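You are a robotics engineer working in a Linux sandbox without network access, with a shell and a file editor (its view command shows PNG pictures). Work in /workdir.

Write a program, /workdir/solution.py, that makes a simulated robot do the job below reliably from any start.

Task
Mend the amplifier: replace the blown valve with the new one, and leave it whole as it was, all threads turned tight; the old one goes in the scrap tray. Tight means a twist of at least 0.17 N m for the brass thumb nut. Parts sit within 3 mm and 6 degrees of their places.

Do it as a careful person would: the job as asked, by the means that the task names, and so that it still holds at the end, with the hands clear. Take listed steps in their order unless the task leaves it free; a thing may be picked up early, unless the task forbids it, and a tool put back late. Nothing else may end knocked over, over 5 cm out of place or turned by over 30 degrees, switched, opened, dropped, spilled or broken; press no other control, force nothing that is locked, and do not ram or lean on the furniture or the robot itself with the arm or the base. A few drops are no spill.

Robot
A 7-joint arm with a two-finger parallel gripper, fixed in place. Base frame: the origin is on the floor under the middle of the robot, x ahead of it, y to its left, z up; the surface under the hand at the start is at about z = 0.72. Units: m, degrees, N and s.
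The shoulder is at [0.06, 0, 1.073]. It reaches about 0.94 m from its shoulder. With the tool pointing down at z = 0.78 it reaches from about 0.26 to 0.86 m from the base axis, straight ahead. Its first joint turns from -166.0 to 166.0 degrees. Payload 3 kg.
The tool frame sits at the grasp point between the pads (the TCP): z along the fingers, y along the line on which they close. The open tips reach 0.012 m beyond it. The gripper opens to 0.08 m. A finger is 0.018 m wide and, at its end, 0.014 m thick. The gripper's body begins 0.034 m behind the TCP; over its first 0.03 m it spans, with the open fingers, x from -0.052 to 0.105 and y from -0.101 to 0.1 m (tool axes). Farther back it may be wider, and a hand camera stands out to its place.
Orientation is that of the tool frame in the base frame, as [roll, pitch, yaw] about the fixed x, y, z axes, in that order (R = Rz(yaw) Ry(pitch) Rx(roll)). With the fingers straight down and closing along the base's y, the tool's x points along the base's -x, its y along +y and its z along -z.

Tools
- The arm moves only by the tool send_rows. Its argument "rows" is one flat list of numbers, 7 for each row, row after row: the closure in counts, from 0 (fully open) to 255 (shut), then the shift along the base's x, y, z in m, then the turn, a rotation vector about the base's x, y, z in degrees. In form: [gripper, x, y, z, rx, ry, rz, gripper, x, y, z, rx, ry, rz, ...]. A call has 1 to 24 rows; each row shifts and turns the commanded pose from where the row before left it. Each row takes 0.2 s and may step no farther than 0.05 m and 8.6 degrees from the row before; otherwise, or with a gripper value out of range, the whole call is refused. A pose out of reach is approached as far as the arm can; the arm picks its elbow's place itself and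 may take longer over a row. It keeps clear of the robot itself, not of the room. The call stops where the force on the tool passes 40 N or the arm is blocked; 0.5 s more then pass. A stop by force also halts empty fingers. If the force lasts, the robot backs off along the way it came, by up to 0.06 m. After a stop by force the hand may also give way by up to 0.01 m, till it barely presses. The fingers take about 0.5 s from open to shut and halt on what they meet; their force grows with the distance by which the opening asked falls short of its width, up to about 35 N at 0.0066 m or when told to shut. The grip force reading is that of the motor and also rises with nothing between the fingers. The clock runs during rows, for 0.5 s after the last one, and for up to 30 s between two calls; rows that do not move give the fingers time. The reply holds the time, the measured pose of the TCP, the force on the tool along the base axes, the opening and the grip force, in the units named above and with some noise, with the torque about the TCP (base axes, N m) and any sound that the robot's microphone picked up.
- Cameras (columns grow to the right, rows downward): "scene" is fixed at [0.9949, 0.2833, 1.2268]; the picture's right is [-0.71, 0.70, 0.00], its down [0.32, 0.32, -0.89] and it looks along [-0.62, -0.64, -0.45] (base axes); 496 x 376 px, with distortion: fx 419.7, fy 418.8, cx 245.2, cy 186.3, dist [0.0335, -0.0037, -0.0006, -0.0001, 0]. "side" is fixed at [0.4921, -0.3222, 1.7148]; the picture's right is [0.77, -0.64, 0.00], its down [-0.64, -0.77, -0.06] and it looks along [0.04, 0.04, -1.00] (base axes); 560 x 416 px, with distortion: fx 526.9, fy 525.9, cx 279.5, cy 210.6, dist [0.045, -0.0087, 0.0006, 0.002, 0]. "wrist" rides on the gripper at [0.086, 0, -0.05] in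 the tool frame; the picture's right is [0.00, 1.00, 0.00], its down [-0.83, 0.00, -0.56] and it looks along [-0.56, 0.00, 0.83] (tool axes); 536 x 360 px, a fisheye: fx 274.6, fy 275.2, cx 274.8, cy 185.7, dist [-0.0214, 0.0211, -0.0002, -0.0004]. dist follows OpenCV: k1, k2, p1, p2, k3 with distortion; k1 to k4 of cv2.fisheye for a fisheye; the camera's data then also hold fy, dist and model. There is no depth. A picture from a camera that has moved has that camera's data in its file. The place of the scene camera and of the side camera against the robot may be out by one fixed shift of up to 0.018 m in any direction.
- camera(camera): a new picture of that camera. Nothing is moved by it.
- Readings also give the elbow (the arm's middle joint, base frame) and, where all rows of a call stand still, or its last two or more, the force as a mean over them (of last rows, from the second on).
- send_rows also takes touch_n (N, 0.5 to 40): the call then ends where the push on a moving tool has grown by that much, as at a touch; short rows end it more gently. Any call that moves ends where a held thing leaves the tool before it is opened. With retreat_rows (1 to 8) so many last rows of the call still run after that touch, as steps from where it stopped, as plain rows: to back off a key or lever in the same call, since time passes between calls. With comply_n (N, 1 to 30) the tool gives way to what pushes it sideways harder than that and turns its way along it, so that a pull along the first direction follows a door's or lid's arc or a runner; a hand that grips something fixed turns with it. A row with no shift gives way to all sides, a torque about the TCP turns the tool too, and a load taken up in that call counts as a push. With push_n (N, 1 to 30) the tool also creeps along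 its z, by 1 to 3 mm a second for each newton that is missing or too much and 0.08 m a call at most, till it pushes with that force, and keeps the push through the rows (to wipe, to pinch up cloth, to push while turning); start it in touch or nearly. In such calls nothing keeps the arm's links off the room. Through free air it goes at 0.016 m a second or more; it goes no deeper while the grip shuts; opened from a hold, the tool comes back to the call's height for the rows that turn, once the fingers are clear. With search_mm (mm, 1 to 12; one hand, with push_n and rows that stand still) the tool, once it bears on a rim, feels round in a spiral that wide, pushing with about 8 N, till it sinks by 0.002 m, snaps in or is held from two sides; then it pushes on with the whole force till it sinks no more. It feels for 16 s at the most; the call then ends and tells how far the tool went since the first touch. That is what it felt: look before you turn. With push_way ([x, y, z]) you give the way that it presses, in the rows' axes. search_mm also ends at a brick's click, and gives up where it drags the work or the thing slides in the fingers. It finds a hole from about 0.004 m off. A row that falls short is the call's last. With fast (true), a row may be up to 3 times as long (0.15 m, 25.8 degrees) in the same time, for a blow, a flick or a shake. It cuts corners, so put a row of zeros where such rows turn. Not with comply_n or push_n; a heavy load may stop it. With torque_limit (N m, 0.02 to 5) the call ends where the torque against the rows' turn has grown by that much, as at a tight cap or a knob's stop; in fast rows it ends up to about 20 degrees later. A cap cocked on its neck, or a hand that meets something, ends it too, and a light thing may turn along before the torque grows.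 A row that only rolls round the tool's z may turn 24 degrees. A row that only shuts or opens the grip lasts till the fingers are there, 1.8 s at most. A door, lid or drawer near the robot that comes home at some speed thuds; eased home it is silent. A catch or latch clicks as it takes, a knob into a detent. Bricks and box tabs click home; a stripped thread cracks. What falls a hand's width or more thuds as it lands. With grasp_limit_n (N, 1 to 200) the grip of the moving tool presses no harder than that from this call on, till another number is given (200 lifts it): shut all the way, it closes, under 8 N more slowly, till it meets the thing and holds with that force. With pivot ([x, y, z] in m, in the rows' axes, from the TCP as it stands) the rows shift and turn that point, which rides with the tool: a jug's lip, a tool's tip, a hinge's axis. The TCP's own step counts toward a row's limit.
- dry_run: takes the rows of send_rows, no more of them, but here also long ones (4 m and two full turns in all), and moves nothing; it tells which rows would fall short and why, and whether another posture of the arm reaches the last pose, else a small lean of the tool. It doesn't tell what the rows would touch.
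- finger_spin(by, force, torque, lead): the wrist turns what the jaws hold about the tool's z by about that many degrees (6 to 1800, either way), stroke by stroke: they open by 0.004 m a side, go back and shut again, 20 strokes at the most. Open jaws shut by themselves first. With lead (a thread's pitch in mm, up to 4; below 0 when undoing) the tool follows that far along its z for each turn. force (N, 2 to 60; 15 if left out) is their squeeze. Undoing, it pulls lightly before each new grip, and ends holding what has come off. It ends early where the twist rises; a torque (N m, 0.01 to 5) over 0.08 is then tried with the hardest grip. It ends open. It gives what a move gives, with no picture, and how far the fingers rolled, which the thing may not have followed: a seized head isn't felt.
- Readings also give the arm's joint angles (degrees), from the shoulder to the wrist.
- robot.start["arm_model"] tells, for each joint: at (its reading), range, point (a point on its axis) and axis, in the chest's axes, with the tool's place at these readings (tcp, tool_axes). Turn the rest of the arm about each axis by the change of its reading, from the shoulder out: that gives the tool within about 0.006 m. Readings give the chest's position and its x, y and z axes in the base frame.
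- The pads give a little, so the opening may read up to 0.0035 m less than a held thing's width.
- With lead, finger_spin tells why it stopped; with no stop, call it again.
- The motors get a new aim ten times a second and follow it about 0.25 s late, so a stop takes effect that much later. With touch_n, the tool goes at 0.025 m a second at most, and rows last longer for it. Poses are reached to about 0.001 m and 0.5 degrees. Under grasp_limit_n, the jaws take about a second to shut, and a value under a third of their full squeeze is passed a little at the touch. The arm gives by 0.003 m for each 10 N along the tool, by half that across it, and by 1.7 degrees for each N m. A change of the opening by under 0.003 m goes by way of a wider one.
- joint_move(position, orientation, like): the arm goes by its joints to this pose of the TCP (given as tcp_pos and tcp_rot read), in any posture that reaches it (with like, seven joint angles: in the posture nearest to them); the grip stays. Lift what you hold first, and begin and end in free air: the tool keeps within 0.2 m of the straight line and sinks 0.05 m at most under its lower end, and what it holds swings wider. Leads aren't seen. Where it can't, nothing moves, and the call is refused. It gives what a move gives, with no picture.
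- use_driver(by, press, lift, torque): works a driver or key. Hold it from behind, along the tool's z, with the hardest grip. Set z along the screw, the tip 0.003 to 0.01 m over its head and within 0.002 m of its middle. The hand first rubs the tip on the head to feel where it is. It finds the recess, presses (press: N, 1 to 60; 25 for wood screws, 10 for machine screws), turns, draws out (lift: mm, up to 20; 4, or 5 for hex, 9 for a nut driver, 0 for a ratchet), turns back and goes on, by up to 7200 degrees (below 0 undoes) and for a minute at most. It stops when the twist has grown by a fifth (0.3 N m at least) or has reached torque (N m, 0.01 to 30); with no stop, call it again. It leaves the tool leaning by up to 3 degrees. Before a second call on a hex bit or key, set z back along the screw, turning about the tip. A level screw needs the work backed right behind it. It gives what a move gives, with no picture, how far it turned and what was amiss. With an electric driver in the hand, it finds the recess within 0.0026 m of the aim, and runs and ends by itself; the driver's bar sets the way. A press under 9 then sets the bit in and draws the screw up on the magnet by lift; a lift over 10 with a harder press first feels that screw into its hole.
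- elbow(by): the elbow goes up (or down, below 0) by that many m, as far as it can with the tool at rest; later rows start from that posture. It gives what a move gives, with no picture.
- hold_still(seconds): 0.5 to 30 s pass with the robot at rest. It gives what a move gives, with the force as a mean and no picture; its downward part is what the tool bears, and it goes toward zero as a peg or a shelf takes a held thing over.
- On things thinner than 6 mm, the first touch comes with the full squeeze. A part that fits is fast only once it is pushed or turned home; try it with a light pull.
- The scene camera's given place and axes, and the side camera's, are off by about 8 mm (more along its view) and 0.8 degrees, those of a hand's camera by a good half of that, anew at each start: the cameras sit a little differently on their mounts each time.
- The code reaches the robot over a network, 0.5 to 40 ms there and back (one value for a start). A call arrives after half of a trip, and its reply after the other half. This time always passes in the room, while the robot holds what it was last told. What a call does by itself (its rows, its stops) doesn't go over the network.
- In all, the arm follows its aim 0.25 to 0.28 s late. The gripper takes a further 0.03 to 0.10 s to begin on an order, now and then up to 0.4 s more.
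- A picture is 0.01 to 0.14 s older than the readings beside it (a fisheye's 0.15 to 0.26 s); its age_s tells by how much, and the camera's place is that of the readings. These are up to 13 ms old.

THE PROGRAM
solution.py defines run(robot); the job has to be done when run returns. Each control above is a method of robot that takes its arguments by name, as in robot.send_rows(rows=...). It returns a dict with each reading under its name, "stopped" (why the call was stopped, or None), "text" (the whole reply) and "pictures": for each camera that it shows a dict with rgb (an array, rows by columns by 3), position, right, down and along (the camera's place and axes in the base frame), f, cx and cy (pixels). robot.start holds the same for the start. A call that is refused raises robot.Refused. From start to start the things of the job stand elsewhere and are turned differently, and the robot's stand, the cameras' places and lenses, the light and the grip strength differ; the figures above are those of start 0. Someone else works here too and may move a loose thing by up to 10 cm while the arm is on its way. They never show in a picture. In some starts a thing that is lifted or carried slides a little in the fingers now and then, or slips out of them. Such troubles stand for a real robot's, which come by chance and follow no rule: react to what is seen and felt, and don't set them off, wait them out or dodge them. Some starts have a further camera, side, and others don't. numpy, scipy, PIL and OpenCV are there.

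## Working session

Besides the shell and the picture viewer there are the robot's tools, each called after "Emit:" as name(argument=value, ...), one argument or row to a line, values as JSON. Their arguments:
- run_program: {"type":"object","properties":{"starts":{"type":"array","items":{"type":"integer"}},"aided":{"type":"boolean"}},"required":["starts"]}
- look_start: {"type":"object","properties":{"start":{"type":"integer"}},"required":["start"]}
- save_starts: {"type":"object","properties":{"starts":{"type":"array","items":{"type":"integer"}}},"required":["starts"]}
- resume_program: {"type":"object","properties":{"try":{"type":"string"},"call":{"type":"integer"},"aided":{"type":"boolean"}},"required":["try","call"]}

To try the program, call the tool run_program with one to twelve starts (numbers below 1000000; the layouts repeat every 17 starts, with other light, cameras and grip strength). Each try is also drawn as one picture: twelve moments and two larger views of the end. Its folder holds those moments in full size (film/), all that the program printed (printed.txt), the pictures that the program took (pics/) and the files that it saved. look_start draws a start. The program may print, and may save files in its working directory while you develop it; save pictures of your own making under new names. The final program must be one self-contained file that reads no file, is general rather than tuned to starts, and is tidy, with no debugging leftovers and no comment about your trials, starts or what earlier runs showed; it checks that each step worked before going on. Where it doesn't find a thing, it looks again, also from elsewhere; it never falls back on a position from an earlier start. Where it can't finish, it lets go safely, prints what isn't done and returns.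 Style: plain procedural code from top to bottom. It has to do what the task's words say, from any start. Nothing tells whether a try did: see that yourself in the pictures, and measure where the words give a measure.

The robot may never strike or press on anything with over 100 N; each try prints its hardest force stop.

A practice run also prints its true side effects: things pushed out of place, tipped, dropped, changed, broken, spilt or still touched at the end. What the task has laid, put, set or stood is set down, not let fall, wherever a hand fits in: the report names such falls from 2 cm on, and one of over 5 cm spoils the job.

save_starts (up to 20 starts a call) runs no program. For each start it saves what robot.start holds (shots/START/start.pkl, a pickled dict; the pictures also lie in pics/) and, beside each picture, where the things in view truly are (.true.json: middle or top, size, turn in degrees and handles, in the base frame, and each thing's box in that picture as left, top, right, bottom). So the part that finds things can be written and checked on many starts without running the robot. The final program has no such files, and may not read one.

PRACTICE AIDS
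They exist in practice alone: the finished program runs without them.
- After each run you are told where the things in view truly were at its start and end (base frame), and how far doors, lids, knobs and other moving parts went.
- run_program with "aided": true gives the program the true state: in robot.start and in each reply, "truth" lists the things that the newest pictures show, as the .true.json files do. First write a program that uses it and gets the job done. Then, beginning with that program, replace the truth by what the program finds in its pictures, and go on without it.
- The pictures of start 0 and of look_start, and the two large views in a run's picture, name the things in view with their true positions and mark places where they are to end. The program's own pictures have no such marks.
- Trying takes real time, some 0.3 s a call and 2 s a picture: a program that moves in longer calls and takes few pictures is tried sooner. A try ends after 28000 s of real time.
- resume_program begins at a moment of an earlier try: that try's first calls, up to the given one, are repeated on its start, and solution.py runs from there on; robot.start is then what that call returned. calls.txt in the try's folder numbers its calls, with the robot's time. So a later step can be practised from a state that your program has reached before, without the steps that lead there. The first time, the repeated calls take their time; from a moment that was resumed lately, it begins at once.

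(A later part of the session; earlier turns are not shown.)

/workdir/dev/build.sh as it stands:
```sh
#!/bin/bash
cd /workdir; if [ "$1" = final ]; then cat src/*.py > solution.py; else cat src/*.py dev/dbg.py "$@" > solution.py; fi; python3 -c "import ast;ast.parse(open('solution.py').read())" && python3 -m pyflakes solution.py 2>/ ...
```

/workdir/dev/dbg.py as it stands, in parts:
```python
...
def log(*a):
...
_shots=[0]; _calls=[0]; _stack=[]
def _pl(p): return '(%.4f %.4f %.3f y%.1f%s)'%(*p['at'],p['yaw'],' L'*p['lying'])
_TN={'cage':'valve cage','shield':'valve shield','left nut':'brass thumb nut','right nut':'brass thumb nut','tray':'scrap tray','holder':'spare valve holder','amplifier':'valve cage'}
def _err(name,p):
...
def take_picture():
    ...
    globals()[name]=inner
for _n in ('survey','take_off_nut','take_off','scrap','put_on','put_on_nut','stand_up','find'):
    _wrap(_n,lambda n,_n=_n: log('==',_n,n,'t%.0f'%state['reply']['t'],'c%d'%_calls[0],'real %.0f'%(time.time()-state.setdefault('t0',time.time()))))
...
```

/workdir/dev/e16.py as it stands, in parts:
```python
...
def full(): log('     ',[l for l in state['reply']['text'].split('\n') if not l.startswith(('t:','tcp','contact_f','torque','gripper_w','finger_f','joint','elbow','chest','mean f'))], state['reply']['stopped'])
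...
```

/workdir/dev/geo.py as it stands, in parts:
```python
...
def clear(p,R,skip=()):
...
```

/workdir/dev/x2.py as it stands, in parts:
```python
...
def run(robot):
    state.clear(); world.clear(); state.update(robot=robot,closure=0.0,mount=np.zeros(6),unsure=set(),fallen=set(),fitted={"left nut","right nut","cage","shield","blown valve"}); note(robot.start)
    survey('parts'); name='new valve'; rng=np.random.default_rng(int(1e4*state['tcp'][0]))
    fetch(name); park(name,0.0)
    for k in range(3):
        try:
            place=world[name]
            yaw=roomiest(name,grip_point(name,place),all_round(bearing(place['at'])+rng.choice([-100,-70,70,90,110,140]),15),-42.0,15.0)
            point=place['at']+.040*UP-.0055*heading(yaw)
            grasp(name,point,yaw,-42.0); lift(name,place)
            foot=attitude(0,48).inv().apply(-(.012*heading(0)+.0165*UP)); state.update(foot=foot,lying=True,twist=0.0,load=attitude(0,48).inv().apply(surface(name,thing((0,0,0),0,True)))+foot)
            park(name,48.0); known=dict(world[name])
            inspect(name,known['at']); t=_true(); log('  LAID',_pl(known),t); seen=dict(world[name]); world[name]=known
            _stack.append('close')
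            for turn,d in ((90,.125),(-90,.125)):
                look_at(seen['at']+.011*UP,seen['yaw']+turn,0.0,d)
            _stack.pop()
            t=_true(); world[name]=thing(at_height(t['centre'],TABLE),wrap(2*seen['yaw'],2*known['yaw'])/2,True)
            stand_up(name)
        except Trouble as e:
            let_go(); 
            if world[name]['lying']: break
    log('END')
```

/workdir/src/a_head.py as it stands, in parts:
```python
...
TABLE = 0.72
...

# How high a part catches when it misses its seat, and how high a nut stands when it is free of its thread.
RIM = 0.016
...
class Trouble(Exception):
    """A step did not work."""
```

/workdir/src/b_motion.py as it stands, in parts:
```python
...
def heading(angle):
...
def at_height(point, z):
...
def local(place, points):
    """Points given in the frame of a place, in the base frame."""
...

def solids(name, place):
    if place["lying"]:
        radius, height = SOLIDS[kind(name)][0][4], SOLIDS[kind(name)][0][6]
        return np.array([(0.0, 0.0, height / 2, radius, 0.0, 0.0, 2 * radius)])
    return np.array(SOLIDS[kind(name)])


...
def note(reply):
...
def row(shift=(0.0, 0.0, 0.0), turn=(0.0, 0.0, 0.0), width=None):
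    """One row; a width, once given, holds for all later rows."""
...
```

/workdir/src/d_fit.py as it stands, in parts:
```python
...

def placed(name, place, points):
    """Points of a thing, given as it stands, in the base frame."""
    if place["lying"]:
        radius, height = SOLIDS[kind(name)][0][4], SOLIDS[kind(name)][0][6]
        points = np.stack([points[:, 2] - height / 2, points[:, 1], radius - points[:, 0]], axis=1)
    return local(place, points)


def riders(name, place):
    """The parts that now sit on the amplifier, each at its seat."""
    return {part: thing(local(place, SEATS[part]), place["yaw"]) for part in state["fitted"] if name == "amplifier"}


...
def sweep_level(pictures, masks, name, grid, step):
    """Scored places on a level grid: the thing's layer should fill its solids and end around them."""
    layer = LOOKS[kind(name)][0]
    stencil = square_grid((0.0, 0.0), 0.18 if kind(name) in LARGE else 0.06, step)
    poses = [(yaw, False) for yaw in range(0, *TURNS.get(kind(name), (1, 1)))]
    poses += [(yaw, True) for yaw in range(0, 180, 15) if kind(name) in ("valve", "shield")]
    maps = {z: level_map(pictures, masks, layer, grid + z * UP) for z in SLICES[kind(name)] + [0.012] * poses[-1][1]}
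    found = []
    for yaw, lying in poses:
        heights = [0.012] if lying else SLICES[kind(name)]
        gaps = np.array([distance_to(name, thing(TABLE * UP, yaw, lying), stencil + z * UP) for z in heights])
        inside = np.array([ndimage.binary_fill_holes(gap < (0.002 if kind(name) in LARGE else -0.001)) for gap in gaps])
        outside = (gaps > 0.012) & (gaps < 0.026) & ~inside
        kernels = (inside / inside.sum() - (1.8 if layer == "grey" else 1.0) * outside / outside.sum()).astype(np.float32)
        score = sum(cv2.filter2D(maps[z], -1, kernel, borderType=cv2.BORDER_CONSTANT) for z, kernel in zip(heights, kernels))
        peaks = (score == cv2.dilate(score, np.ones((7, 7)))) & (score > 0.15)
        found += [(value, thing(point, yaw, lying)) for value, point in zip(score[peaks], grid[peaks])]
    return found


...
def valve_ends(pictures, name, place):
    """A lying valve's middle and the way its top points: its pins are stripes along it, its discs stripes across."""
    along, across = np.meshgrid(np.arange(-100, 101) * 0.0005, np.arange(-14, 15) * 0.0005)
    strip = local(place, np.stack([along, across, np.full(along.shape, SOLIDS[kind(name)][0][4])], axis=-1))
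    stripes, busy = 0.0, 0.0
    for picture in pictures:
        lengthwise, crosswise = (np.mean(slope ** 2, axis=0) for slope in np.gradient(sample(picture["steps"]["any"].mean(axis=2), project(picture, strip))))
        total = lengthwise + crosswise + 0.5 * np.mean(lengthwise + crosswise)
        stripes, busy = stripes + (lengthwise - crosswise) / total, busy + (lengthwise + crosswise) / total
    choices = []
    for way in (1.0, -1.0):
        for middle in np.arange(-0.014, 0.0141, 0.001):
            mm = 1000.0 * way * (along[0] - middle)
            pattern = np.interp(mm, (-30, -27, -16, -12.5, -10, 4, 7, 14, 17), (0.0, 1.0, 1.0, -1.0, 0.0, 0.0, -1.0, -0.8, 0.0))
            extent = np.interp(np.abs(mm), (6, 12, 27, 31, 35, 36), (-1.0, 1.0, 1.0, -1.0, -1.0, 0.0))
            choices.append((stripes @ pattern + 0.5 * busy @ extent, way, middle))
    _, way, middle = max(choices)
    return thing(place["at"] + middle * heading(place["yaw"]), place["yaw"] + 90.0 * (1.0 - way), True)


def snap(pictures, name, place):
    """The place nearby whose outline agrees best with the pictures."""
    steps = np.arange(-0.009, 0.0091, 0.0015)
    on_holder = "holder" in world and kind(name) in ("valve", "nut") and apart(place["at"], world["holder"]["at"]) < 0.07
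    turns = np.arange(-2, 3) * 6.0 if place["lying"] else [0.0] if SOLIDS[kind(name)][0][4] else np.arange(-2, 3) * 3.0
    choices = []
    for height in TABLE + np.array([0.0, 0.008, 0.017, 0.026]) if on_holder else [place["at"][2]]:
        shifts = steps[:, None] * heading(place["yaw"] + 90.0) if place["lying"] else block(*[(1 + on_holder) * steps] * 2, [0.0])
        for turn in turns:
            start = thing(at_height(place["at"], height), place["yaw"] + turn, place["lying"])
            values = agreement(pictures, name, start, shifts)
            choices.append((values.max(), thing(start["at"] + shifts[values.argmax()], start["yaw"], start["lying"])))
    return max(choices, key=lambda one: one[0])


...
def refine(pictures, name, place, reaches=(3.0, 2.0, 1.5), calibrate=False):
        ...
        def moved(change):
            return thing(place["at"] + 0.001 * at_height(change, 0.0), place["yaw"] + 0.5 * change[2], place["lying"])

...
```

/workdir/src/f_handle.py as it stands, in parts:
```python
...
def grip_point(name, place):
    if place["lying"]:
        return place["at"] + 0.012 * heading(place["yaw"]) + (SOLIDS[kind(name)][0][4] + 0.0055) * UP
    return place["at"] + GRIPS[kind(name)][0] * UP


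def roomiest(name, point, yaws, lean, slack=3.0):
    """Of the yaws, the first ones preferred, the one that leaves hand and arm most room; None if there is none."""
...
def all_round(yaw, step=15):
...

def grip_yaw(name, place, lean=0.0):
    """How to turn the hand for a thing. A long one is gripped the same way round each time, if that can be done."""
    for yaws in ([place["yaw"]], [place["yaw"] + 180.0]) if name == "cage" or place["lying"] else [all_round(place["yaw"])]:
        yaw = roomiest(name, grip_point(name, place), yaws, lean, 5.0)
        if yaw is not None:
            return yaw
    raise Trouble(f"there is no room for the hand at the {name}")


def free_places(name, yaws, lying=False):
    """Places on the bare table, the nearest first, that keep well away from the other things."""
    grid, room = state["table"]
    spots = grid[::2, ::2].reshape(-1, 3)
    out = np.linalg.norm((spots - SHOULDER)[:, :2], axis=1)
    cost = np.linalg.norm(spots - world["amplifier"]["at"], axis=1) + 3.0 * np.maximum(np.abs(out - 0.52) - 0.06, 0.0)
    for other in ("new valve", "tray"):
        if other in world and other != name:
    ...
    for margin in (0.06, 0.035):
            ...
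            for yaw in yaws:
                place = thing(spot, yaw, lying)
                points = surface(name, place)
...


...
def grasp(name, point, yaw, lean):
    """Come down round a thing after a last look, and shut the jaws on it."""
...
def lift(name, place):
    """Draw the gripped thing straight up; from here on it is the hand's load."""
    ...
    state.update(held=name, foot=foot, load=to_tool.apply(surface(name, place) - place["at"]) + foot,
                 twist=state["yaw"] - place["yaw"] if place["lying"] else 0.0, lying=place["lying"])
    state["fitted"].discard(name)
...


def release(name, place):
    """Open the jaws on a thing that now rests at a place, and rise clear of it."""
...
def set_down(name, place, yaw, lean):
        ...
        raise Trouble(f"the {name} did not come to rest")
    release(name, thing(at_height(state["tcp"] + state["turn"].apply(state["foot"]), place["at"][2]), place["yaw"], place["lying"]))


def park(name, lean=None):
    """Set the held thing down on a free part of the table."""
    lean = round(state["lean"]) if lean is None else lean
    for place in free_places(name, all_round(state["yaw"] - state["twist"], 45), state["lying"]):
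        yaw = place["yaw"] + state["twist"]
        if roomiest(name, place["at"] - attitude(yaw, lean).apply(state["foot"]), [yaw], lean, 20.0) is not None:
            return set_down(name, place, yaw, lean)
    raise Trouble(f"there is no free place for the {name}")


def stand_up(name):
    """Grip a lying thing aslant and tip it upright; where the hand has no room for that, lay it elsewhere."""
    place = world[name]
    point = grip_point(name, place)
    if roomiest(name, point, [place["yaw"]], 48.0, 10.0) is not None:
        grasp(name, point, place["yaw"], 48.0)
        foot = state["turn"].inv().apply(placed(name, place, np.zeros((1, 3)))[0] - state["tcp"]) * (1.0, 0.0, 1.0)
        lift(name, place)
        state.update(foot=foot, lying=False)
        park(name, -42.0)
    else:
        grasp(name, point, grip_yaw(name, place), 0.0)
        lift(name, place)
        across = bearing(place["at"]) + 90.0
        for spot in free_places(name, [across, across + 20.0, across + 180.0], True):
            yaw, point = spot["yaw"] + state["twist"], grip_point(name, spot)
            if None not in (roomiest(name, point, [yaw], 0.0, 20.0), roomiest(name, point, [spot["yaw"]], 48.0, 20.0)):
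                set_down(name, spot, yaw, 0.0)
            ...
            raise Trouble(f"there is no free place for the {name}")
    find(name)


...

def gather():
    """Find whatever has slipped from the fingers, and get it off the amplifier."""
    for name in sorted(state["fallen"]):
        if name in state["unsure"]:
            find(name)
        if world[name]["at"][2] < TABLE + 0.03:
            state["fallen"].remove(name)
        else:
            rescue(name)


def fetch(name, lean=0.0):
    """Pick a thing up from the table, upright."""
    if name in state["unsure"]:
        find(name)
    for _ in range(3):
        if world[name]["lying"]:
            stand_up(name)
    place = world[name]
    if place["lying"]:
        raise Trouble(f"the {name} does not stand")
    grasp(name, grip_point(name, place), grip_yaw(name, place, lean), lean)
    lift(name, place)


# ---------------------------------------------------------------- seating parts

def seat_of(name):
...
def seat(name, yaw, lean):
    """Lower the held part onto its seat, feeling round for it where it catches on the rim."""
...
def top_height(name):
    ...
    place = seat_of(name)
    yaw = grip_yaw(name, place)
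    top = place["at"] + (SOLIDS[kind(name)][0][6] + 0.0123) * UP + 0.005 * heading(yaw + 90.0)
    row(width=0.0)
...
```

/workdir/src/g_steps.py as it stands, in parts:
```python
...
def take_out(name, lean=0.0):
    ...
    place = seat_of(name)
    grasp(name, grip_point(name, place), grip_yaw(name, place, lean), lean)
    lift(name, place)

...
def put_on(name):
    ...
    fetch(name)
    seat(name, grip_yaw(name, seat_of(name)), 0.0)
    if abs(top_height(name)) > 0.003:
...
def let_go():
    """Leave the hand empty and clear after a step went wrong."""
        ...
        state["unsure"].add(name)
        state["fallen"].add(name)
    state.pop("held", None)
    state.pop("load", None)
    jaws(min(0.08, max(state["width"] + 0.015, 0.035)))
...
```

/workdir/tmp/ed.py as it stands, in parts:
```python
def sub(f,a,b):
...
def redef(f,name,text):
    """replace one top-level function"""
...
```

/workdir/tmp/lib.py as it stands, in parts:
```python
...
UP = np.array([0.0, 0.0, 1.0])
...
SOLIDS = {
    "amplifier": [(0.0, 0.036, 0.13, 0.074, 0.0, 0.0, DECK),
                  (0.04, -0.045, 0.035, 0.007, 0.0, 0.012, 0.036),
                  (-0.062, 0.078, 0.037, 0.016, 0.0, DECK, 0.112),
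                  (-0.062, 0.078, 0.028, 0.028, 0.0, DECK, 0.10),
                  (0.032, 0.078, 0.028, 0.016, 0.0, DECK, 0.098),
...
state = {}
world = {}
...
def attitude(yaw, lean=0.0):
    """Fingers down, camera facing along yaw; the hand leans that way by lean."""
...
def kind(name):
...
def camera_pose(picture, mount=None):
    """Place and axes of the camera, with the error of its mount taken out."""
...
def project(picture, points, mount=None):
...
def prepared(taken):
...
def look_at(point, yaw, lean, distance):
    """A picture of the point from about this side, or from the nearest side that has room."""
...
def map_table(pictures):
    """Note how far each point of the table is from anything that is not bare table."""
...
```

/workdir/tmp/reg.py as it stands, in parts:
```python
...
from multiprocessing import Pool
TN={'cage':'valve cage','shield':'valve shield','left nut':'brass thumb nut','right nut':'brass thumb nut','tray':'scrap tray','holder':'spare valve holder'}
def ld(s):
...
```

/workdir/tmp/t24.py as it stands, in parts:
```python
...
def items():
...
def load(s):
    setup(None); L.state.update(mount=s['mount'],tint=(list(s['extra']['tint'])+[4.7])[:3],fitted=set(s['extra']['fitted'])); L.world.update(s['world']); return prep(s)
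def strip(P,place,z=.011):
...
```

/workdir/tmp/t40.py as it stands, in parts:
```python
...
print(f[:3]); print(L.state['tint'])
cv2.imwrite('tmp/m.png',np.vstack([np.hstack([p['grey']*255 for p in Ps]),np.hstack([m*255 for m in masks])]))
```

```bash
cd /workdir; cat tmp/ed.py; python3 - <<'E'
import sys; sys.path.insert(0,'tmp')
from ed import *
sub('d_fit.py','(1.8 if layer == "grey" else 1.0)','(1.8 if kind(name) in ("valve", "shield") else 1.0)')
E
time python3 tmp/reg.py cage | awk 'NR<=14 || NR>33'
```

```text
def sub(f,a,b):
    s=open('/workdir/src/'+f).read(); assert s.count(a)==1,(f,a,s.count(a)); open('/workdir/src/'+f,'w').write(s.replace(a,b))
def redef(f,name,text):
    """replace one top-level function"""
    import re
    s=open('/workdir/src/'+f).read(); i=s.index('\ndef %s('%name)+1; m=re.search(r'\n\n\n(?=\S)',s[i:]); j=i+m.start()+1 if m else len(s)
    open('/workdir/src/'+f,'w').write(s[:i]+text.strip('\n')+'\n'+s[j:])
037_start16/w021 cage off 19 tilt 0 err 1.4 yaw -0.3 | 0.89 0.45 0.24
037_start22/w024 cage off 14 tilt 0 err 1.1 yaw -1.1 | 0.88 0.38 0.32
037_start28/w023 cage off 21 tilt 0 err 1.1 yaw -1.1 | 0.97 0.39 0.37
037_start32/w023 cage off 10 tilt 0 err 1.3 yaw -0.3 | 0.69 0.36 0.32
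039_start18/w021 cage off 16 tilt 0 err 0.9 yaw -1.2 | 0.88 0.44 0.43
039_start19/w021 cage off 24 tilt 0 err 0.6 yaw 0.5 | 0.96 0.44 0.28
039_start21/w021 cage off 16 tilt 0 err 0.8 yaw -0.9 | 0.93 0.32 0.27
039_start23/w021 cage off 15 tilt 0 err 1.0 yaw -0.4 | 0.91 0.40 0.23
039_start37/w021 cage off 8 tilt 0 err 1.4 yaw -0.3 | 0.86 0.61 0.32
039_start37/w039 cage off 6 tilt 0 err 1.6 yaw -0.1 | 0.88 0.38 0.23
039_start37/w044 cage off 7 tilt 0 err 1.8 yaw -0.2 | 0.90 0.39 0.24
039_start37/w046 cage off 24 tilt 0 err 1.2 yaw 0.1 | 0.75 0.33 0.22
039_start37/w048 cage off 59 tilt 0 err 1.7 yaw 0.6 | 0.92 0.46 0.31
039_start37/w056 cage off 65 tilt 0 err 2.0 yaw 0.8 | 0.93 0.37 0.31
039_start37/w126 cage off 81 tilt 0 err 1.6 yaw 0.4 | 0.90 0.25 0.25
039_start41/w023 cage off 11 tilt 0 err 1.3 yaw -0.2 | 0.92 0.58 0.27
039_start42/w021 cage off 19 tilt 0 err 1.6 yaw -0.6 | 0.87 0.39 0.38
039_start43/w021 cage off 16 tilt 0 err 1.5 yaw 0.8 | 0.75 0.30 0.23
039_start43/w038 cage off 7 tilt 0 err 0.9 yaw 0.6 | 0.95 0.37 0.32
real	0m9.210s
user	0m16.847s
sys	0m0.825s
```

```bash
cd /workdir; cat > tmp/t41.py <<'E'
import sys; sys.path.insert(0,'tmp')
from reg import *
def crop(f,name,r=26):
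    s=pickle.load(open(f,'rb')); P=ld(s)
    T=[t for t in s['truth'] if t['name']=='brass thumb nut' and t['centre'][2]<.74]
    out=[]
    for t in T:
        u,v=L.project(P,np.array(t['centre'])); d=np.linalg.norm(L.camera_pose(P)[0]-t['centre'])
        r=int(0.02/d*275)
        if d<.2 and r<u<536-r and r<v<360-r:
            im=cv2.resize(P['rgb'][int(v)-r:int(v)+r,int(u)-r:int(u)+r,::-1],(200,200),interpolation=cv2.INTER_CUBIC); cv2.putText(im,f[13:-4]+' %s'%t.get('tilt',0),(2,12),0,.4,(255,255,255)); out.append(im)
    return out
ims=[]
for i in (13,14,43,44,45,51,52,53,57): ims+=crop('runs/039_start43/w%03d.pkl'%i,'')
for i in (13,14,43): ims+=crop('runs/039_start42/w%03d.pkl'%i,'')
while len(ims)%6: ims.append(ims[0]*0)
cv2.imwrite('tmp/m.png',np.vstack([np.hstack(ims[i:i+6]) for i in range(0,len(ims),6)]))
print([t for t in pickle.load(open('runs/039_start43/w052.pkl','rb'))['truth'] if 'nut' in t['name']])
E
python3 tmp/t41.py
```

```text
[{'name': 'brass thumb nut', 'centre': [0.483, -0.327, 0.727], 'size': [0.025, 0.024, 0.014], 'yaw': 126.0, 'tilt': 180, 'foot_top_z': [0.72, 0.734]}, {'name': 'brass thumb nut', 'centre': [0.378, -0.329, 0.727], 'size': [0.025, 0.024, 0.014], 'yaw': -161.0, 'tilt': 0, 'foot_top_z': [0.72, 0.734]}]
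```

View /workdir/tmp/m.png

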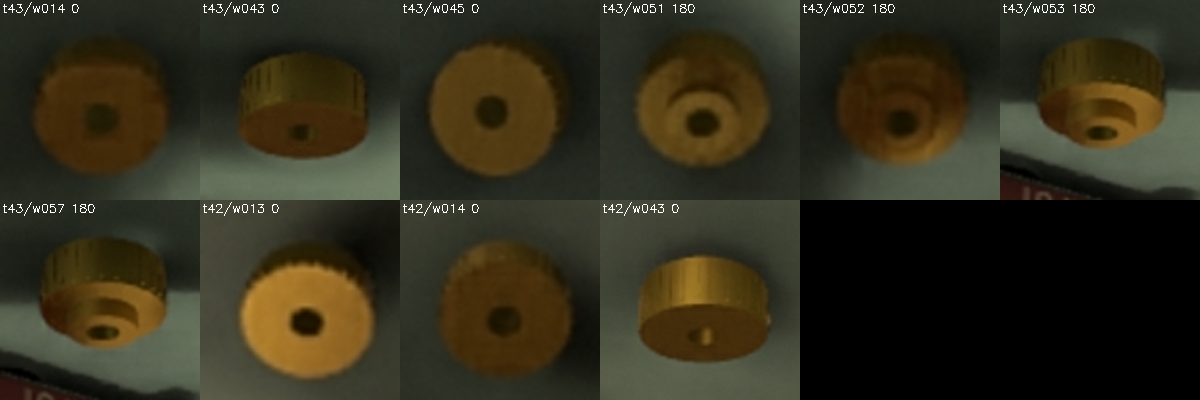

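```bash
cd /workdir; cat > tmp/t42.py <<'E'
import json,glob,numpy as np
for k in range(17):
    T={}
    for f in glob.glob('shots/%d/pics/*.true.json'%k)+glob.glob('shots/%d/*.true.json'%k):
        j=json.load(open(f)); j=j if isinstance(j,list) else j.get('things',j)
        for t in j:
            if 'centre' in t: T[t['name']]=t
    s='%2d '%k
    for n in ('new valve','scrap tray','valve cage'):
        if n in T:
            c=np.array(T[n]['centre']); d=c[:2]-(.06,0); s+='%s r %.3f b %4.0f z %.3f rel yaw %4.0f | '%(n[-5:],np.hypot(*d),np.degrees(np.arctan2(d[1],d[0])),c[2],(T[n]['yaw']-np.degrees(np.arctan2(d[1],d[0]))+180)%360-180)
    print(s, [n for n in T if n not in ('new valve','scrap tray','valve cage','practice amplifier','brass thumb nut','valve shield','tall output valve')])
E
python3 tmp/t42.py | cut -c1-260; sed -n 1,60p tmp/mock.py
```

```text
 0 valve r 0.625 b   -2 z 0.748 rel yaw  -16 |  cage r 0.583 b  -24 z 0.812 rel yaw  -52 |  ['blown valve']
 1 valve r 0.794 b   34 z 0.748 rel yaw   32 |  cage r 0.562 b   40 z 0.812 rel yaw  -38 |  ['blown valve']
 2 valve r 0.700 b   50 z 0.748 rel yaw  179 |  cage r 0.623 b   27 z 0.812 rel yaw -114 |  ['blown valve', 'spare valve holder']
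 3 valve r 0.695 b   62 z 0.748 rel yaw   98 |  cage r 0.699 b   45 z 0.812 rel yaw -103 |  ['blown valve']
 4 valve r 0.654 b   49 z 0.756 rel yaw  -73 |  cage r 0.680 b   29 z 0.812 rel yaw -115 |  ['blown valve']
 5 valve r 0.674 b  -66 z 0.748 rel yaw   45 |  cage r 0.486 b  -84 z 0.812 rel yaw  -31 |  ['blown valve', 'spare valve holder']
 6 valve r 0.631 b   41 z 0.748 rel yaw   38 |  cage r 0.636 b   23 z 0.812 rel yaw  -69 |  ['blown valve']
 7 valve r 0.554 b   20 z 0.731 rel yaw  164 |  cage r 0.638 b   -9 z 0.812 rel yaw  -97 |  ['blown valve']
 8 valve r 0.621 b    7 z 0.748 rel yaw -123 |  cage r 0.601 b  -15 z 0.812 rel yaw -119 |  ['blown valve', 'spare valve holder']
 9 valve r 0.365 b   -6 z 0.748 rel yaw -159 |  cage r 0.573 b  -22 z 0.812 rel yaw  -78 |  ['blown valve', 'boom microphone']
10 valve r 0.756 b   62 z 0.748 rel yaw  105 |  cage r 0.584 b   38 z 0.812 rel yaw -107 |  ['blown valve', 'spare valve holder']
11 valve r 0.559 b   56 z 0.748 rel yaw -123 |  cage r 0.596 b   40 z 0.812 rel yaw -145 |  []
12 valve r 0.639 b   70 z 0.748 rel yaw   49 |  cage r 0.615 b   38 z 0.812 rel yaw  -35 |  []
13 valve r 0.755 b   54 z 0.756 rel yaw  -70 |  cage r 0.742 b   36 z 0.812 rel yaw  -95 |  ['blown valve']
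14 valve r 0.732 b   90 z 0.748 rel yaw -160 |  cage r 0.643 b   68 z 0.812 rel yaw  -66 |  ['blown valve', 'spare valve holder']
15 valve r 0.681 b   40 z 0.731 rel yaw -176 |  cage r 0.751 b   30 z 0.812 rel yaw -119 |  ['blown valve']
16 valve r 0.784 b   38 z 0.748 rel yaw  -73 |  cage r 0.603 b   26 z 0.812 rel yaw  -49 |  ['blown valve']
# kinematic mock: runs the whole program with ideal mechanics and recorded perception, to catch slips in the code
import sys; sys.path.insert(0,'tmp')
from t15 import *
class Mock:
    class Refused(Exception): pass
    def __init__(s):
        s.p=np.array([.42,-.2,1.12]); s.R=L.attitude(0); s.w=.08; s.t=0; s.start=s.reply()
    def reply(s,stop=None):
        return dict(**{'joint angles':[0]*7},tcp_pos=list(s.p),tcp_rot=list(s.R.as_euler('xyz',degrees=True)),gripper_width=s.w,stopped=stop,text='heard: snap',contact_force=[0,0,0],torque=[0,0,.33],t=s.t)
    def dry_run(s,rows): assert len(rows)<=24*7; return {}
    def send_rows(s,rows,**k):
        rows=np.reshape(rows,(-1,7)); assert len(rows)<=24
        for r in rows:
            assert np.linalg.norm(r[1:4])<=.05 and np.linalg.norm(r[4:])<=8.6,r
            s.p=s.p+r[1:4]; s.R=Rot.from_rotvec(r[4:],degrees=True)*s.R; s.t+=.2
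            s.w=max(.08*(1-r[0]/255),L.GRIPS[L.kind(s.name)][1] if s.name in L.SEATS else 0)
        s.t+=.5
        return s.reply()
for d in FULL:
    if len(sys.argv)>1 and str(num(d)) not in sys.argv[1:]: continue
    L=lib(); import t15; t15.L=L; m=Mock(); m.name=''; out=[]; t0=time.time()
    def survey(_): load(num(d))
    L.survey=survey; L.take_picture=lambda:None; L.confirm=lambda n:None; L.check_amplifier=lambda:L.amplifier_views(1); L.find=lambda n:None; L.top_height=lambda n:0
    def td(depth,force=0):
        z=(L.state['tcp']+L.state['turn'].apply(L.state['foot']))[2]; n=L.state['held']
        floor=L.seat_of(n)['at'][2]+(.0065 if 'nut' in n else 0) if L.apart(L.state['tcp'],L.seat_of(n)['at'])<.01 else .72
        L.shift((floor-z)*L.UP); return True
    L.touch_down=td
    g=L.grasp
    def grasp(name,*a): m.name=name; g(name,*a)
    L.grasp=grasp; r=L.release
    def release(name,place):
        r(name,place)
        if place['at'][2]<.73: out.append('%s(%.2f,%.2f r%.2f)'%(name[:3]+'L'*place['lying'],*((place['at']-L.world['amplifier']['at'])@np.array([L.heading(L.world['amplifier']['yaw']+a) for a in (0,90)]).T),L.apart(place['at'],L.SHOULDER)))
    L.release=release
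    L.run(m); print(num(d),'t%.0f cpu %.0f'%(m.t,time.time()-t0),*out)
```

```bash
cd /workdir; python3 - <<'E'
import sys; sys.path.insert(0,'tmp')
from ed import *
redef('b_motion.py','thing','''
def thing(at, yaw=0.0, lying=False, inverted=False):
    """A place: the middle of the underside, and the turn (if lying, the way its top points)."""
    return {"at": np.array(at, float), "yaw": float(yaw), "lying": lying, "inverted": inverted}
''')
sub('b_motion.py','''def solids(name, place):
    if place["lying"]:
        radius, height = SOLIDS[kind(name)][0][4], SOLIDS[kind(name)][0][6]
''','''def size(name):
    """A part's radius, if it is round, and its height."""
    return SOLIDS[kind(name)][0][4], SOLIDS[kind(name)][0][6]


def solids(name, place):
    if place["lying"]:
        radius, height = size(name)
''')
redef('d_fit.py','placed','''
def placed(name, place, points):
    """Points of a thing, given as it stands upright, in the base frame."""
    radius, height = size(name)
    if place["lying"]:
        points = np.stack([points[:, 2] - height / 2, points[:, 1], radius - points[:, 0]], axis=1)
    return local(place, height * UP - points if place["inverted"] else points)


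def moved_by(place, shift, turn=0.0):
    return dict(place, at=place["at"] + shift, yaw=place["yaw"] + turn)
''')
sub('d_fit.py','np.full(along.shape, SOLIDS[kind(name)][0][4])','np.full(along.shape, size(name)[0])')
sub('d_fit.py','[0.0] if SOLIDS[kind(name)][0][4] else np','[0.0] if size(name)[0] else np')
sub('d_fit.py','''            start = thing(at_height(place["at"], height), place["yaw"] + turn, place["lying"])
''','''            start = moved_by(place, (height - place["at"][2]) * UP, turn)
''')
sub('d_fit.py','thing(start["at"] + shifts[values.argmax()], start["yaw"], start["lying"])','moved_by(start, shifts[values.argmax()])')
sub('d_fit.py','thing(place["at"] + 0.001 * at_height(change, 0.0), place["yaw"] + 0.5 * change[2], place["lying"])','moved_by(place, 0.001 * at_height(change, 0.0), 0.5 * change[2])')
sub('f_handle.py','''        return place["at"] + 0.012 * heading(place["yaw"]) + (SOLIDS[kind(name)][0][4] + 0.0055) * UP
''','''        return place["at"] + 0.01 * heading(place["yaw"]) + (size(name)[0] + 0.0055) * UP
    if place["inverted"]:
        return place["at"] + 0.004 * heading(place["yaw"]) + max(0.016, size(name)[1] / 2) * UP
''')
sub('f_handle.py','(SOLIDS[kind(name)][0][6] + 0.0123)','(size(name)[1] + 0.0123)')
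E
cat > dev/x5.py <<'E'
# deliberately tip parts all the way round, with pictures at each stage (practice only)
import pickle
def adopt(robot,f):
    s=pickle.load(open(f,'rb')); state.clear(); world.clear()
    state.update(robot=robot,closure=0.0,mount=s['mount'],unsure=set(),fallen=set(),rolled=Counter(),knocks=Counter(),fitted=set(s['extra']['fitted']),tint=s['extra']['tint'],t0=time.time())
    world.update({k:dict({'inverted':False},**v) for k,v in s['world'].items()}); note(robot.start); row(width=state['width'])
    d=f[:-8]; pics=[]
    keep=dict(state)
    for i in range(1,7):
        q=pickle.load(open(d+'w%03d.pkl'%i,'rb')); state.update(tcp=q['p'],turn=Rotation.from_matrix(q['R']),width=q['width']); pics.append(prepared(q['pic']))
    map_table(pics); note(robot.start)
E
grep -n 'extra look' -A3 runs/039_start23/log.txt | cut -c1-150; grep '==' runs/039_start23/log.txt | head; grep -n camera runs/039_start23/calls.txt | sed -n 25,30p; head -5 runs/039_start23/calls.txt; head -30 dev/x3.py
```

```text
23:  (extra look) (0.5547 0.1562 0.720 y72.2)
24-  cand left nut w014 1.14(0.5547 0.1557 0.720 y0.0)
25-  inspect left nut True (0.5538 0.1567 0.720 y72.2) e -1.2 -0.3 tz 0.727 tilt 0
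26-== take_off_nut right nut t139 c82 real 207
--
39:  (extra look) (0.6156 0.0950 0.720 y104.2)
40-  cand right nut w018 1.14(0.6156 0.0945 0.720 y0.0)
41-  inspect right nut True (0.6148 0.0948 0.720 y104.2) e -1.2 0.8 tz 0.727 tilt 0
42-== take_off cage t254 c153 real 356
--
48:  (extra look) (0.5157 0.0555 0.720 y-45.5)
49-  cand cage w022 
50-  inspect cage False False False
51-== take_off shield t299 c182 real 419
--
58:  (extra look) (0.4944 0.2157 0.720 y-45.4)
59-  cand shield w026 0.98(0.4944 0.2152 0.720 y0.0) 0.28(0.5188 0.2242 0.720 y108.0 L) 0.16(0.5289 0.2043 0.720 y42.0 L)
60-  inspect shield True (0.4938 0.2150 0.720 y-45.4) e -1.2 0.0 tz 0.751 tilt 0
61-== scrap blown valve t340 c209 real 474
== survey parts t0 c0 real -0
== find new valve t18 c13 real 34
== find tray t27 c17 real 47
== take_off_nut left nut t35 c21 real 57
== take_off_nut right nut t139 c82 real 207
== take_off cage t254 c153 real 356
== take_off shield t299 c182 real 419
== scrap blown valve t340 c209 real 474
== put_on new valve t378 c232 real 528
== put_on shield t427 c265 real 588
212:212 304.5 s camera
235:235 337.2 s camera
238:238 340.3 s camera
241:241 342.6 s camera
244:244 345.6 s camera
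256:256 364.4 s camera
1 0.0 s camera
2 0.1 s dry_run
3 2.8 s send_rows
4 2.9 s camera
5 2.9 s dry_run
def run(robot):
    state.clear(); state.update(robot=robot,closure=0.0); note(robot.start)
    def q(tag): r=state['reply']; print(tag,state['tcp'].round(3),round(state['yaw']),r['joint angles'],r['elbow'],r['text'].split('\n')[-1][:150] if tag!='start' else '')
    q('start')
    note(robot.elbow(by=0.3)); q('elbow')
    b=bearing(state['tcp']); a=state['reply']['joint angles']
    try:
        note(robot.joint_move(position=list(state['reply']['tcp_pos']),orientation=list(state['reply']['tcp_rot']),like=[b,0,0,a[3],0,a[5],a[6]])); q('jm')
    except robot.Refused as e: print('refused',e)
```

```bash
cd /workdir; python3 - <<'E'
import sys; sys.path.insert(0,'tmp')
from ed import *
F='f_handle.py'
redef(F,'grip_yaw','''
def grip_yaw(name, place, lean=0.0):
    """How to turn the hand for a thing, or None. A long one is gripped the same way round each time, if that can be done."""
    for yaws in ([place["yaw"]], [place["yaw"] + 180.0]) if name == "cage" or place["lying"] else [all_round(place["yaw"], 10)]:
        yaw = roomiest(name, grip_point(name, place), yaws, lean, 5.0)
        if yaw is not None:
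            return yaw
    return None


def seat_yaw(name, lean=0.0):
    yaw = grip_yaw(name, seat_of(name), lean)
    if yaw is None:
        raise Trouble(f"there is no room for the hand at the seat of the {name}")
    return yaw
''')
sub(F,'def free_places(name, yaws, lying=False):','def free_places(name, yaws):')
sub(F,'place = thing(spot, yaw, lying)','place = thing(spot, yaw, *state["posture"])')
sub(F,'''if place["lying"] else 0.0, lying=place["lying"])''','''if place["lying"] else 0.0, posture=(place["lying"], place["inverted"]))''')
sub(F,'''release(name, thing(at_height(state["tcp"] + state["turn"].apply(state["foot"]), place["at"][2]), place["yaw"], place["lying"]))''',
 '''release(name, dict(place, at=at_height(state["tcp"] + state["turn"].apply(state["foot"]), place["at"][2])))''')
redef(F,'park','''
def park(name, lean=None):
    """Set the held thing down on a free part of the table; one that lies, so that it can be tipped up there."""
    lean = round(state["lean"]) if lean is None else lean
    for place in free_places(name, all_round(state["yaw"] - state["twist"], 45)):
        yaw = place["yaw"] + state["twist"]
        grips = [(place["at"] - attitude(yaw, lean).apply(state["foot"]), [yaw], lean)]
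        grips += [(grip_point(name, place), [place["yaw"]], ASLANT)] if place["lying"] else []
        if all(roomiest(name, *grip, 20.0) is not None for grip in grips):
            return set_down(name, place, yaw, lean)
    raise Trouble(f"there is no free place for the {name}")


def bring_over(name):
    """Take a thing from a cramped or far place to a free one; false if the hand has no room for that."""
    place = world[name]
    for lean in (0.0, -10.0, -20.0, -30.0, 30.0, 45.0):
        yaw = grip_yaw(name, place, lean)
        if yaw is not None:
            grasp(name, grip_point(name, place), yaw, lean)
            lift(name, place)
            park(name, lean)
            state["fallen"].discard(name)
            find(name)
            return True
    return False
''')
redef(F,'stand_up','''
def tip_up(name):
    """Grip a thing aslant and give it a quarter turn: from upside down to lying, or from lying to upright."""
    place, (radius, height) = world[name], size(name)
    if place["inverted"]:
        place["yaw"] = grip_yaw(name, place, ASLANT) or place["yaw"]
    point = grip_point(name, place)
    if roomiest(name, point, [place["yaw"]], ASLANT, 5.0) is None:
        return False
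    grasp(name, point, place["yaw"], ASLANT)
    below = (-radius, 0.0, height / 2) if place["inverted"] else (-height / 2, 0.0, radius)
    foot = state["turn"].inv().apply(local(place, below) - state["tcp"]) * (1.0, 0.0, 1.0)
    lift(name, place)
    state.update(foot=foot, posture=(place["inverted"], False))
    park(name, ASLANT - 90.0 if place["lying"] and kind(name) != "nut" else -30.0)
    state["fallen"].add(name)
    gather()
    return True
''')
redef(F,'rescue','@@')
s=open('src/'+F).read().replace('@@\n\n\n',''); open('src/'+F,'w').write(s)
redef(F,'gather','''
def gather():
    """Find whatever may have tumbled, and get it off the amplifier."""
    for name in sorted(state["fallen"]):
        if name in state["unsure"]:
            find(name)
        if world[name]["at"][2] < TABLE + 0.03:
            state["fallen"].remove(name)
        else:
            bring_over(name)
''')
sub(F,'''    state["fallen"].add(name)
    gather()
''','''    find(name)
''')
redef(F,'fetch','''
def fetch(name, lean=0.0):
    """Pick a thing up from the table, upright."""
    if name in state["unsure"]:
        find(name)
    for _ in range(6):
        place = world[name]
        upright = not (place["lying"] or place["inverted"])
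        yaw = grip_yaw(name, place, lean) if upright else None
        if yaw is not None:
            grasp(name, grip_point(name, place), yaw, lean)
            return lift(name, place)
        if (upright or not tip_up(name)) and not bring_over(name):
            raise Trouble(f"there is no room for the hand at the {name}")
    raise Trouble(f"the {name} does not stand")
''')
sub(F,'''    yaw = grip_yaw(name, place)
    top''','''    yaw = seat_yaw(name)
    top''')
sub('g_steps.py','grasp(name, grip_point(name, place), grip_yaw(name, place, lean), lean)','grasp(name, grip_point(name, place), seat_yaw(name, lean), lean)')
sub('g_steps.py','seat(name, grip_yaw(name, seat_of(name)), 0.0)','seat(name, seat_yaw(name), 0.0)')
sub('a_head.py','''# How high a part catches''','''# The lean of the hand that grips a thing to tip it up.
ASLANT = 48.0

# How high a part catches''')
E
sed -i "s/'stand_up','find'/'tip_up','bring_over','find'/; s/' L'\*p\['lying'\])/' L'*p['lying']+' INV'*p.get('inverted',False))/" dev/dbg.py
sed -i "s/L.world.update(s\['world'\])/L.world.update({k:dict({'inverted':False},**v) for k,v in s['world'].items()})/" tmp/t24.py
cat dev/x5.py > dev/x6.py; cat >> dev/x6.py <<'E'
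EXTRA=False
def views(name):
    p=world[name]
    for t in (-90,0,90,180):
        _stack.append('close:%s:%d%d:%d'%(name,p['lying'],p['inverted'],t))
        try: look_at(p['at']+(.011 if p['lying'] else size(name)[1]/2)*UP,p['yaw']+t,0.0,0.125 if 'nut' in name else .14)
        except Trouble: pass
        _stack.pop()
    log('  views',name,_pl(p),_err(name,p),state['shot'])
def find(name): views(name)
def knock(name):
    # upright -> lying with its top away from the hand; lying -> inverted
    place=world[name]; radius,height=size(name)
    if place['lying']: yaw=place['yaw']+180; point=place['at']+0.01*heading(yaw)+(radius+.0055)*UP; below=(height/2,0,radius)
    else: yaw=grip_yaw(name,place,ASLANT); place['yaw']=yaw; point=place['at']+.004*heading(yaw)+max(.016,height/2)*UP; below=(-radius,0,height/2)
    grasp(name,point,yaw,ASLANT)
    foot=state['turn'].inv().apply(local(place,below)-state['tcp'])*(1,0,1); lift(name,place)
    state.update(foot=foot,posture=(not place['lying'],place['lying']),twist=0.0 if place['lying'] else 180.0)
    if not place['lying']:
        for q in free_places(name,all_round(state['yaw']-180,45)):
            y=q['yaw']+180
            if roomiest(name,q['at']+.02*UP,[y],-30,20) is not None and roomiest(name,q['at']+.02*UP,[y],48,20) is not None: set_down(name,q,y,-30); break
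    else: park(name,-42.0 if name=='shield' else -30.0)
    views(name)
def confirm(name): take_picture(); log('  at hover',_err(name,world[name]))
def run(robot):
    adopt(robot,'/workdir/runs/039_start23/w027.pkl')
    for name in ('left nut','shield'):
        try:
            views(name); knock(name); knock(name); tip_up(name); tip_up(name)
        except Trouble: let_go()
        except Exception: log(traceback.format_exc())
E
dev/build.sh dev/x6.py; python3 -c "
import pickle; s=pickle.load(open('runs/039_start23/w027.pkl','rb')); print(s['tag'],s['t'],s['extra']['fitted'])"; grep -n '' runs/039_start23/calls.txt | sed -n 236,246p
```

```text
scrap:blown valve/check_amplifier 342.6 {'blown valve'}
236:236 337.3 s dry_run
237:237 340.2 s send_rows
238:238 340.3 s camera
239:239 340.5 s dry_run
240:240 342.6 s send_rows
241:241 342.6 s camera
242:242 342.9 s dry_run
243:243 345.6 s send_rows
244:244 345.6 s camera
245:245 346.6 s send_rows
246:246 347.6 s send_rows
```

Emit:
resume_program(
  try="039_start23",
  call=240,
  aided=true,
)

```text
start 23: the program ran to its end; ended at 365 s after 13 calls; force stops 0; side effects: none; picture: runs/040_start23/film.png
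truly, at the start (base frame, m): practice amplifier middle [0.667, 0.267, 0.775], turned -46.0 degrees; valve cage middle [0.646, 0.246, 0.812], turned -46.0 degrees; tall output valve middle [0.649, 0.243, 0.807], turned -46.0 degrees; tall output valve middle [0.677, 0.215, 0.807], turned -46.0 degrees; new valve middle [0.535, 0.415, 0.748], turned 79.0 degrees; valve shield middle [0.615, 0.278, 0.799], turned -46.0 degrees; brass thumb nut middle [0.572, 0.322, 0.777], turned -46.0 degrees; brass thumb nut middle [0.72, 0.17, 0.777], turned -46.0 degrees; blown valve middle [0.615, 0.278, 0.797], turned -46.0 degrees; scrap tray top [0.871, 0.094, 0.724], turned -43.0 degrees; spare valve holder middle [0.468, 0.468, 0.733], turned -35.0 degrees
truly, at the end (base frame, m): practice amplifier middle [0.666, 0.266, 0.775], turned -45.0 degrees; valve cage middle [0.517, 0.055, 0.764], turned -45.0 degrees; tall output valve middle [0.648, 0.242, 0.807], turned -45.0 degrees; tall output valve middle [0.676, 0.214, 0.807], turned -45.0 degrees; new valve middle [0.535, 0.415, 0.748], turned 79.0 degrees; valve shield middle [0.495, 0.215, 0.751], turned -91.0 degrees; brass thumb nut middle [0.555, 0.157, 0.727], turned -107.0 degrees; brass thumb nut middle [0.616, 0.094, 0.727], turned -105.0 degrees; blown valve middle [0.614, 0.277, 0.797], turned -45.0 degrees; scrap tray top [0.871, 0.094, 0.724], turned -43.0 degrees; scrap tray middle [0.871, 0.094, 0.734], turned -43.0 degrees; spare valve holder middle [0.468, 0.468, 0.733], turned -35.0 degrees
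```

```bash
cd /workdir; cut -c1-200 runs/040_start23/log.txt
```

```text
  views left nut (0.5547 0.1562 0.720 y72.2) e -0.3 -0.8 tz 0.727 tilt 0 w003
AttributeError: 'NoneType' object has no attribute 'radians'

The above exception was the direct cause of the following exception:

Traceback (most recent call last):
  File "solution.py", line 1497, in run
    views(name); knock(name); knock(name); tip_up(name); tip_up(name)
                 ~~~~~^^^^^^
  File "solution.py", line 1482, in knock
    else: yaw=grip_yaw(name,place,ASLANT); place['yaw']=yaw; point=place['at']+.004*heading(yaw)+max(.016,height/2)*UP; below=(-radius,0,height/2)
                                                                                    ~~~~~~~^^^^^
  File "solution.py", line 77, in heading
    return np.array([np.cos(np.radians(angle)), np.sin(np.radians(angle)), 0.0])
                            ~~~~~~~~~~^^^^^^^
TypeError: loop of ufunc does not support argument 0 of type NoneType which has no callable radians method

AttributeError: 'NoneType' object has no attribute 'radians'

The above exception was the direct cause of the following exception:

Traceback (most recent call last):
  File "solution.py", line 1497, in run
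    views(name); knock(name); knock(name); tip_up(name); tip_up(name)
    ~~~~~^^^^^^
  File "solution.py", line 1473, in views
    try: look_at(p['at']+(.011 if p['lying'] else size(name)[1]/2)*UP,p['yaw']+t,0.0,0.125 if 'nut' in name else .14)
         ~~~~~~~^^^^^^^^^^^^^^^^^^^^^^^^^^^^^^^^^^^^^^^^^^^^^^^^^^^^^^^^^^^^^^^^^^^^^^^^^^^^^^^^^^^^^^^^^^^^^^^^^^^^^
  File "solution.py", line 469, in look_at
    if tcp[2] > TABLE + 0.03 and arm_room(tcp, yaw, lean) > 15.0 and clearance(tcp, yaw, lean, state["width"], (), state.get("load")) > 0.02:
                                                                     ~~~~~~~~~^^^^^^^^^^^^^^^^^^^^^^^^^^^^^^^^^^^^^^^^^^^^^^^^^^^^^^^
  File "solution.py", line 194, in clearance
    gap = min(gap, distance_to(name, place, points).min())
                   ~~~~~~~~~~~^^^^^^^^^^^^^^^^^^^^^
  File "solution.py", line 144, in distance_to
    inner = within(place, points)
  File "solution.py", line 122, in within
    axes = np.array([heading(place["yaw"]), heading(place["yaw"] + 90.0), UP])
                     ~~~~~~~^^^^^^^^^^^^^^
  File "solution.py", line 77, in heading
    return np.array([np.cos(np.radians(angle)), np.sin(np.radians(angle)), 0.0])
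                            ~~~~~~~~~~^^^^^^^
TypeError: loop of ufunc does not support argument 0 of type NoneType which has no callable radians method
```

```bash
cd /workdir; python3 - <<'E'
import sys; sys.path.insert(0,'tmp')
from ed import *
sub('f_handle.py','ASLANT)] if place["lying"] else []','ASLANT)] if any(state["posture"]) else []')
sub('f_handle.py','one that lies, so that it can be tipped up there','one that is not upright, so that it can be tipped up there')
s=open('dev/x6.py').read()
s=s.replace("    if place['lying']: yaw=","""    if not place['lying'] and grip_yaw(name,place,ASLANT) is None:
        y=grip_yaw(name,place,0.0); grasp(name,grip_point(name,place),y,0.0); lift(name,place); state['posture']=(False,True); park(name,0.0); place=world[name]; place['inverted']=False
    if place['lying']: yaw=""")
s=s.replace("views(name); knock(name); knock","knock(name); knock").replace("tip_up(name); tip_up(name)","fetch(name); park(name,0.0)")
open('dev/x6.py','w').write(s)
E
dev/build.sh dev/x6.py
```

```text
(no output)
```

Emit:
resume_program(
  try="039_start23",
  call=240,
  aided=true,
)

```text
start 23: the program ran to its end; ended at 694 s after 207 calls; force stops 0; side effects: va nut on the floor; picture: runs/041_start23/film.png
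truly, at the start (base frame, m): practice amplifier middle [0.667, 0.267, 0.775], turned -46.0 degrees; valve cage middle [0.646, 0.246, 0.812], turned -46.0 degrees; tall output valve middle [0.649, 0.243, 0.807], turned -46.0 degrees; tall output valve middle [0.677, 0.215, 0.807], turned -46.0 degrees; new valve middle [0.535, 0.415, 0.748], turned 79.0 degrees; valve shield middle [0.615, 0.278, 0.799], turned -46.0 degrees; brass thumb nut middle [0.572, 0.322, 0.777], turned -46.0 degrees; brass thumb nut middle [0.72, 0.17, 0.777], turned -46.0 degrees; blown valve middle [0.615, 0.278, 0.797], turned -46.0 degrees; scrap tray top [0.871, 0.094, 0.724], turned -43.0 degrees; spare valve holder middle [0.468, 0.468, 0.733], turned -35.0 degrees
truly, at the end (base frame, m): practice amplifier middle [0.666, 0.266, 0.775], turned -45.0 degrees; valve cage middle [0.517, 0.055, 0.764], turned -45.0 degrees; tall output valve middle [0.648, 0.242, 0.807], turned -45.0 degrees; tall output valve middle [0.676, 0.214, 0.807], turned -45.0 degrees; new valve middle [0.535, 0.415, 0.748], turned 79.0 degrees; valve shield middle [0.535, 0.195, 0.751], turned 129.0 degrees; brass thumb nut middle [0.489, -0.132, 0.007], turned -21.0 degrees; brass thumb nut middle [0.616, 0.094, 0.727], turned -105.0 degrees; blown valve middle [0.614, 0.277, 0.797], turned -45.0 degrees; scrap tray top [0.871, 0.094, 0.724], turned -43.0 degrees; spare valve holder middle [0.468, 0.468, 0.733], turned -35.0 degrees; scrap tray middle [0.871, 0.094, 0.734], turned -43.0 degrees
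```

```bash
cd /workdir; cut -c1-200 runs/041_start23/log.txt
```

```text
  at hover e -0.3 -0.8 tz 0.727 tilt 0
  grasped t358 c9 [ 0.1 -0.1 -0.4] y-88 l-0 F [0.11, 0.01, -0.12] Tz -0.03 w 0.024 q3 -6 q6 17 
  lifted t360 c11 [0.5547 0.156  0.7714] y-88 l-0 F [-0.6, -0.4, -0.7] Tz -0.05 w 0.024 q3 -8 q6 21 
  release (0.5342 -0.0842 0.720 y-42.6 INV) t376 c18 [0.  0.  0.2] y-42 l0 F [0.5, -0.2, -0.6] Tz -0.02 w 0.024 q3 -6 q6 13 ['row 4: touch']
   send t377 c18 [ 0.5349 -0.0844  0.7368] y-42 l0 F [-0.12, 0.14, -0.05] Tz 0.0 w 0.0401 q3 -6 q6 13 ['heard: thud']
  at hover e 45.2 47.8 tz 0.007 tilt 180
!! grasp:left nut: the fingers did not close on the left nut t395 c32 [ 0.5372 -0.0876  0.7362] y-43 l48 F [-0.12, -0.02, -0.02] Tz 0.01 w 0.0002 q3 -4 q6 79 
let_go t395 c32 [ 0.5372 -0.0876  0.7362] y-43 l48 F [-0.12, -0.02, -0.02] Tz 0.01 w 0.0002 q3 -4 q6 79 
  at hover e -0.6 0.7 tz 0.751 tilt 0
  grasped t416 c45 [ 0.4 -0.  -0.2] y145 l48 F [0.11, -0.08, 0.16] Tz 0.01 w 0.0295 q3 13 q6 51 
  lifted t419 c47 [0.4912 0.2197 0.8212] y145 l48 F [-0.6, 0.3, -0.1] Tz -0.02 w 0.0295 q3 15 q6 50 
  release (0.2933 0.3935 0.720 y-35.4 L) t430 c52 [0.  0.  7.2] y145 l-30 F [-0.8, -0.5, 0.7] Tz 0.04 w 0.0295 q3 47 q6 16 ['row 21: touch']
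  views shield (0.2933 0.3935 0.720 y-35.4 L) e -0.7 -9.5 tz 0.735 tilt 90 w006
  at hover e -0.7 -9.5 tz 0.735 tilt 90
  grasped t472 c74 [ 0.2  0.3 -0.1] y145 l48 F [0.24, 0.01, -0.04] Tz 0.04 w 0.0296 q3 23 q6 67 
  lifted t475 c76 [0.2851 0.399  0.8088] y145 l48 F [0.9, -0.4, 0.8] Tz -0.02 w 0.0296 q3 27 q6 69 
  release (0.6351 -0.1038 0.720 y54.5 INV) t495 c84 [ 0.   0.  -5.6] y54 l-42 F [-0.6, -0.4, 0.2] Tz -0.03 w 0.0296 q3 2 q6 39 ['row 8: touch']
  views shield (0.6351 -0.1038 0.720 y54.5 INV)  w011
== tip_up shield t518 c95 real 154
  at hover 
  grasped t538 c108 [-0.1 -0.2  0.4] y54 l48 F [0.1, 0.35, 0.28] Tz 0.01 w 0.0292 q3 -33 q6 67 
  lifted t542 c110 [ 0.6365 -0.1     0.8215] y54 l48 F [0.0, 0.5, 0.1] Tz -0.02 w 0.0292 q3 -35 q6 71 
  release (0.2962 0.3973 0.720 y-35.6 L) t562 c118 [0.  0.  6.8] y-35 l-30 F [0.0, 0.8, -0.3] Tz 0.03 w 0.0292 q3 -47 q6 23 ['row 23: touch']
  views shield (0.2962 0.3973 0.720 y-35.6 L) e -3.8 0.3 tz 0.735 tilt 90 w016
== tip_up shield t598 c131 real 257
  at hover e -3.8 0.3 tz 0.735 tilt 90
  grasped t612 c137 [ 0.1 -0.4  0. ] y-36 l48 F [-0.11, -0.1, 0.18] Tz -0.04 w 0.0298 q3 42 q6 31 
  lifted t615 c139 [0.3042 0.391  0.8103] y-35 l48 F [0.2, 0.0, 0.6] Tz -0.01 w 0.0298 q3 49 q6 37 
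  release (0.5146 0.2142 0.720 y-35.5) t632 c146 [ 0.  0. -3.] y-35 l-43 F [0.0, 0.0, 1.2] Tz -0.01 w 0.0298 q3 -54 q6 1 ['row 7: touch']
  views shield (0.5146 0.2142 0.720 y-35.5) e 0.6 0.2 tz 0.751 tilt 0 w021
  at hover e 0.6 0.2 tz 0.751 tilt 0
  grasped t674 c167 [ 0.3  0.1 -0.1] y15 l0 F [-0.28, -0.01, 0.01] Tz 0.01 w 0.0302 q3 -8 q6 19 
  lifted t678 c169 [0.5146 0.2137 0.84  ] y15 l-0 F [-0.8, 0.1, 0.3] Tz -0.01 w 0.0302 q3 -12 q6 27 
  release (0.5352 0.1953 0.720 y59.7) t692 c176 [ 0.   0.  -0.5] y60 l-0 F [-0.6, 0.0, 0.7] Tz 0.0 w 0.0302 q3 -4 q6 19 ['row 4: touch']
```

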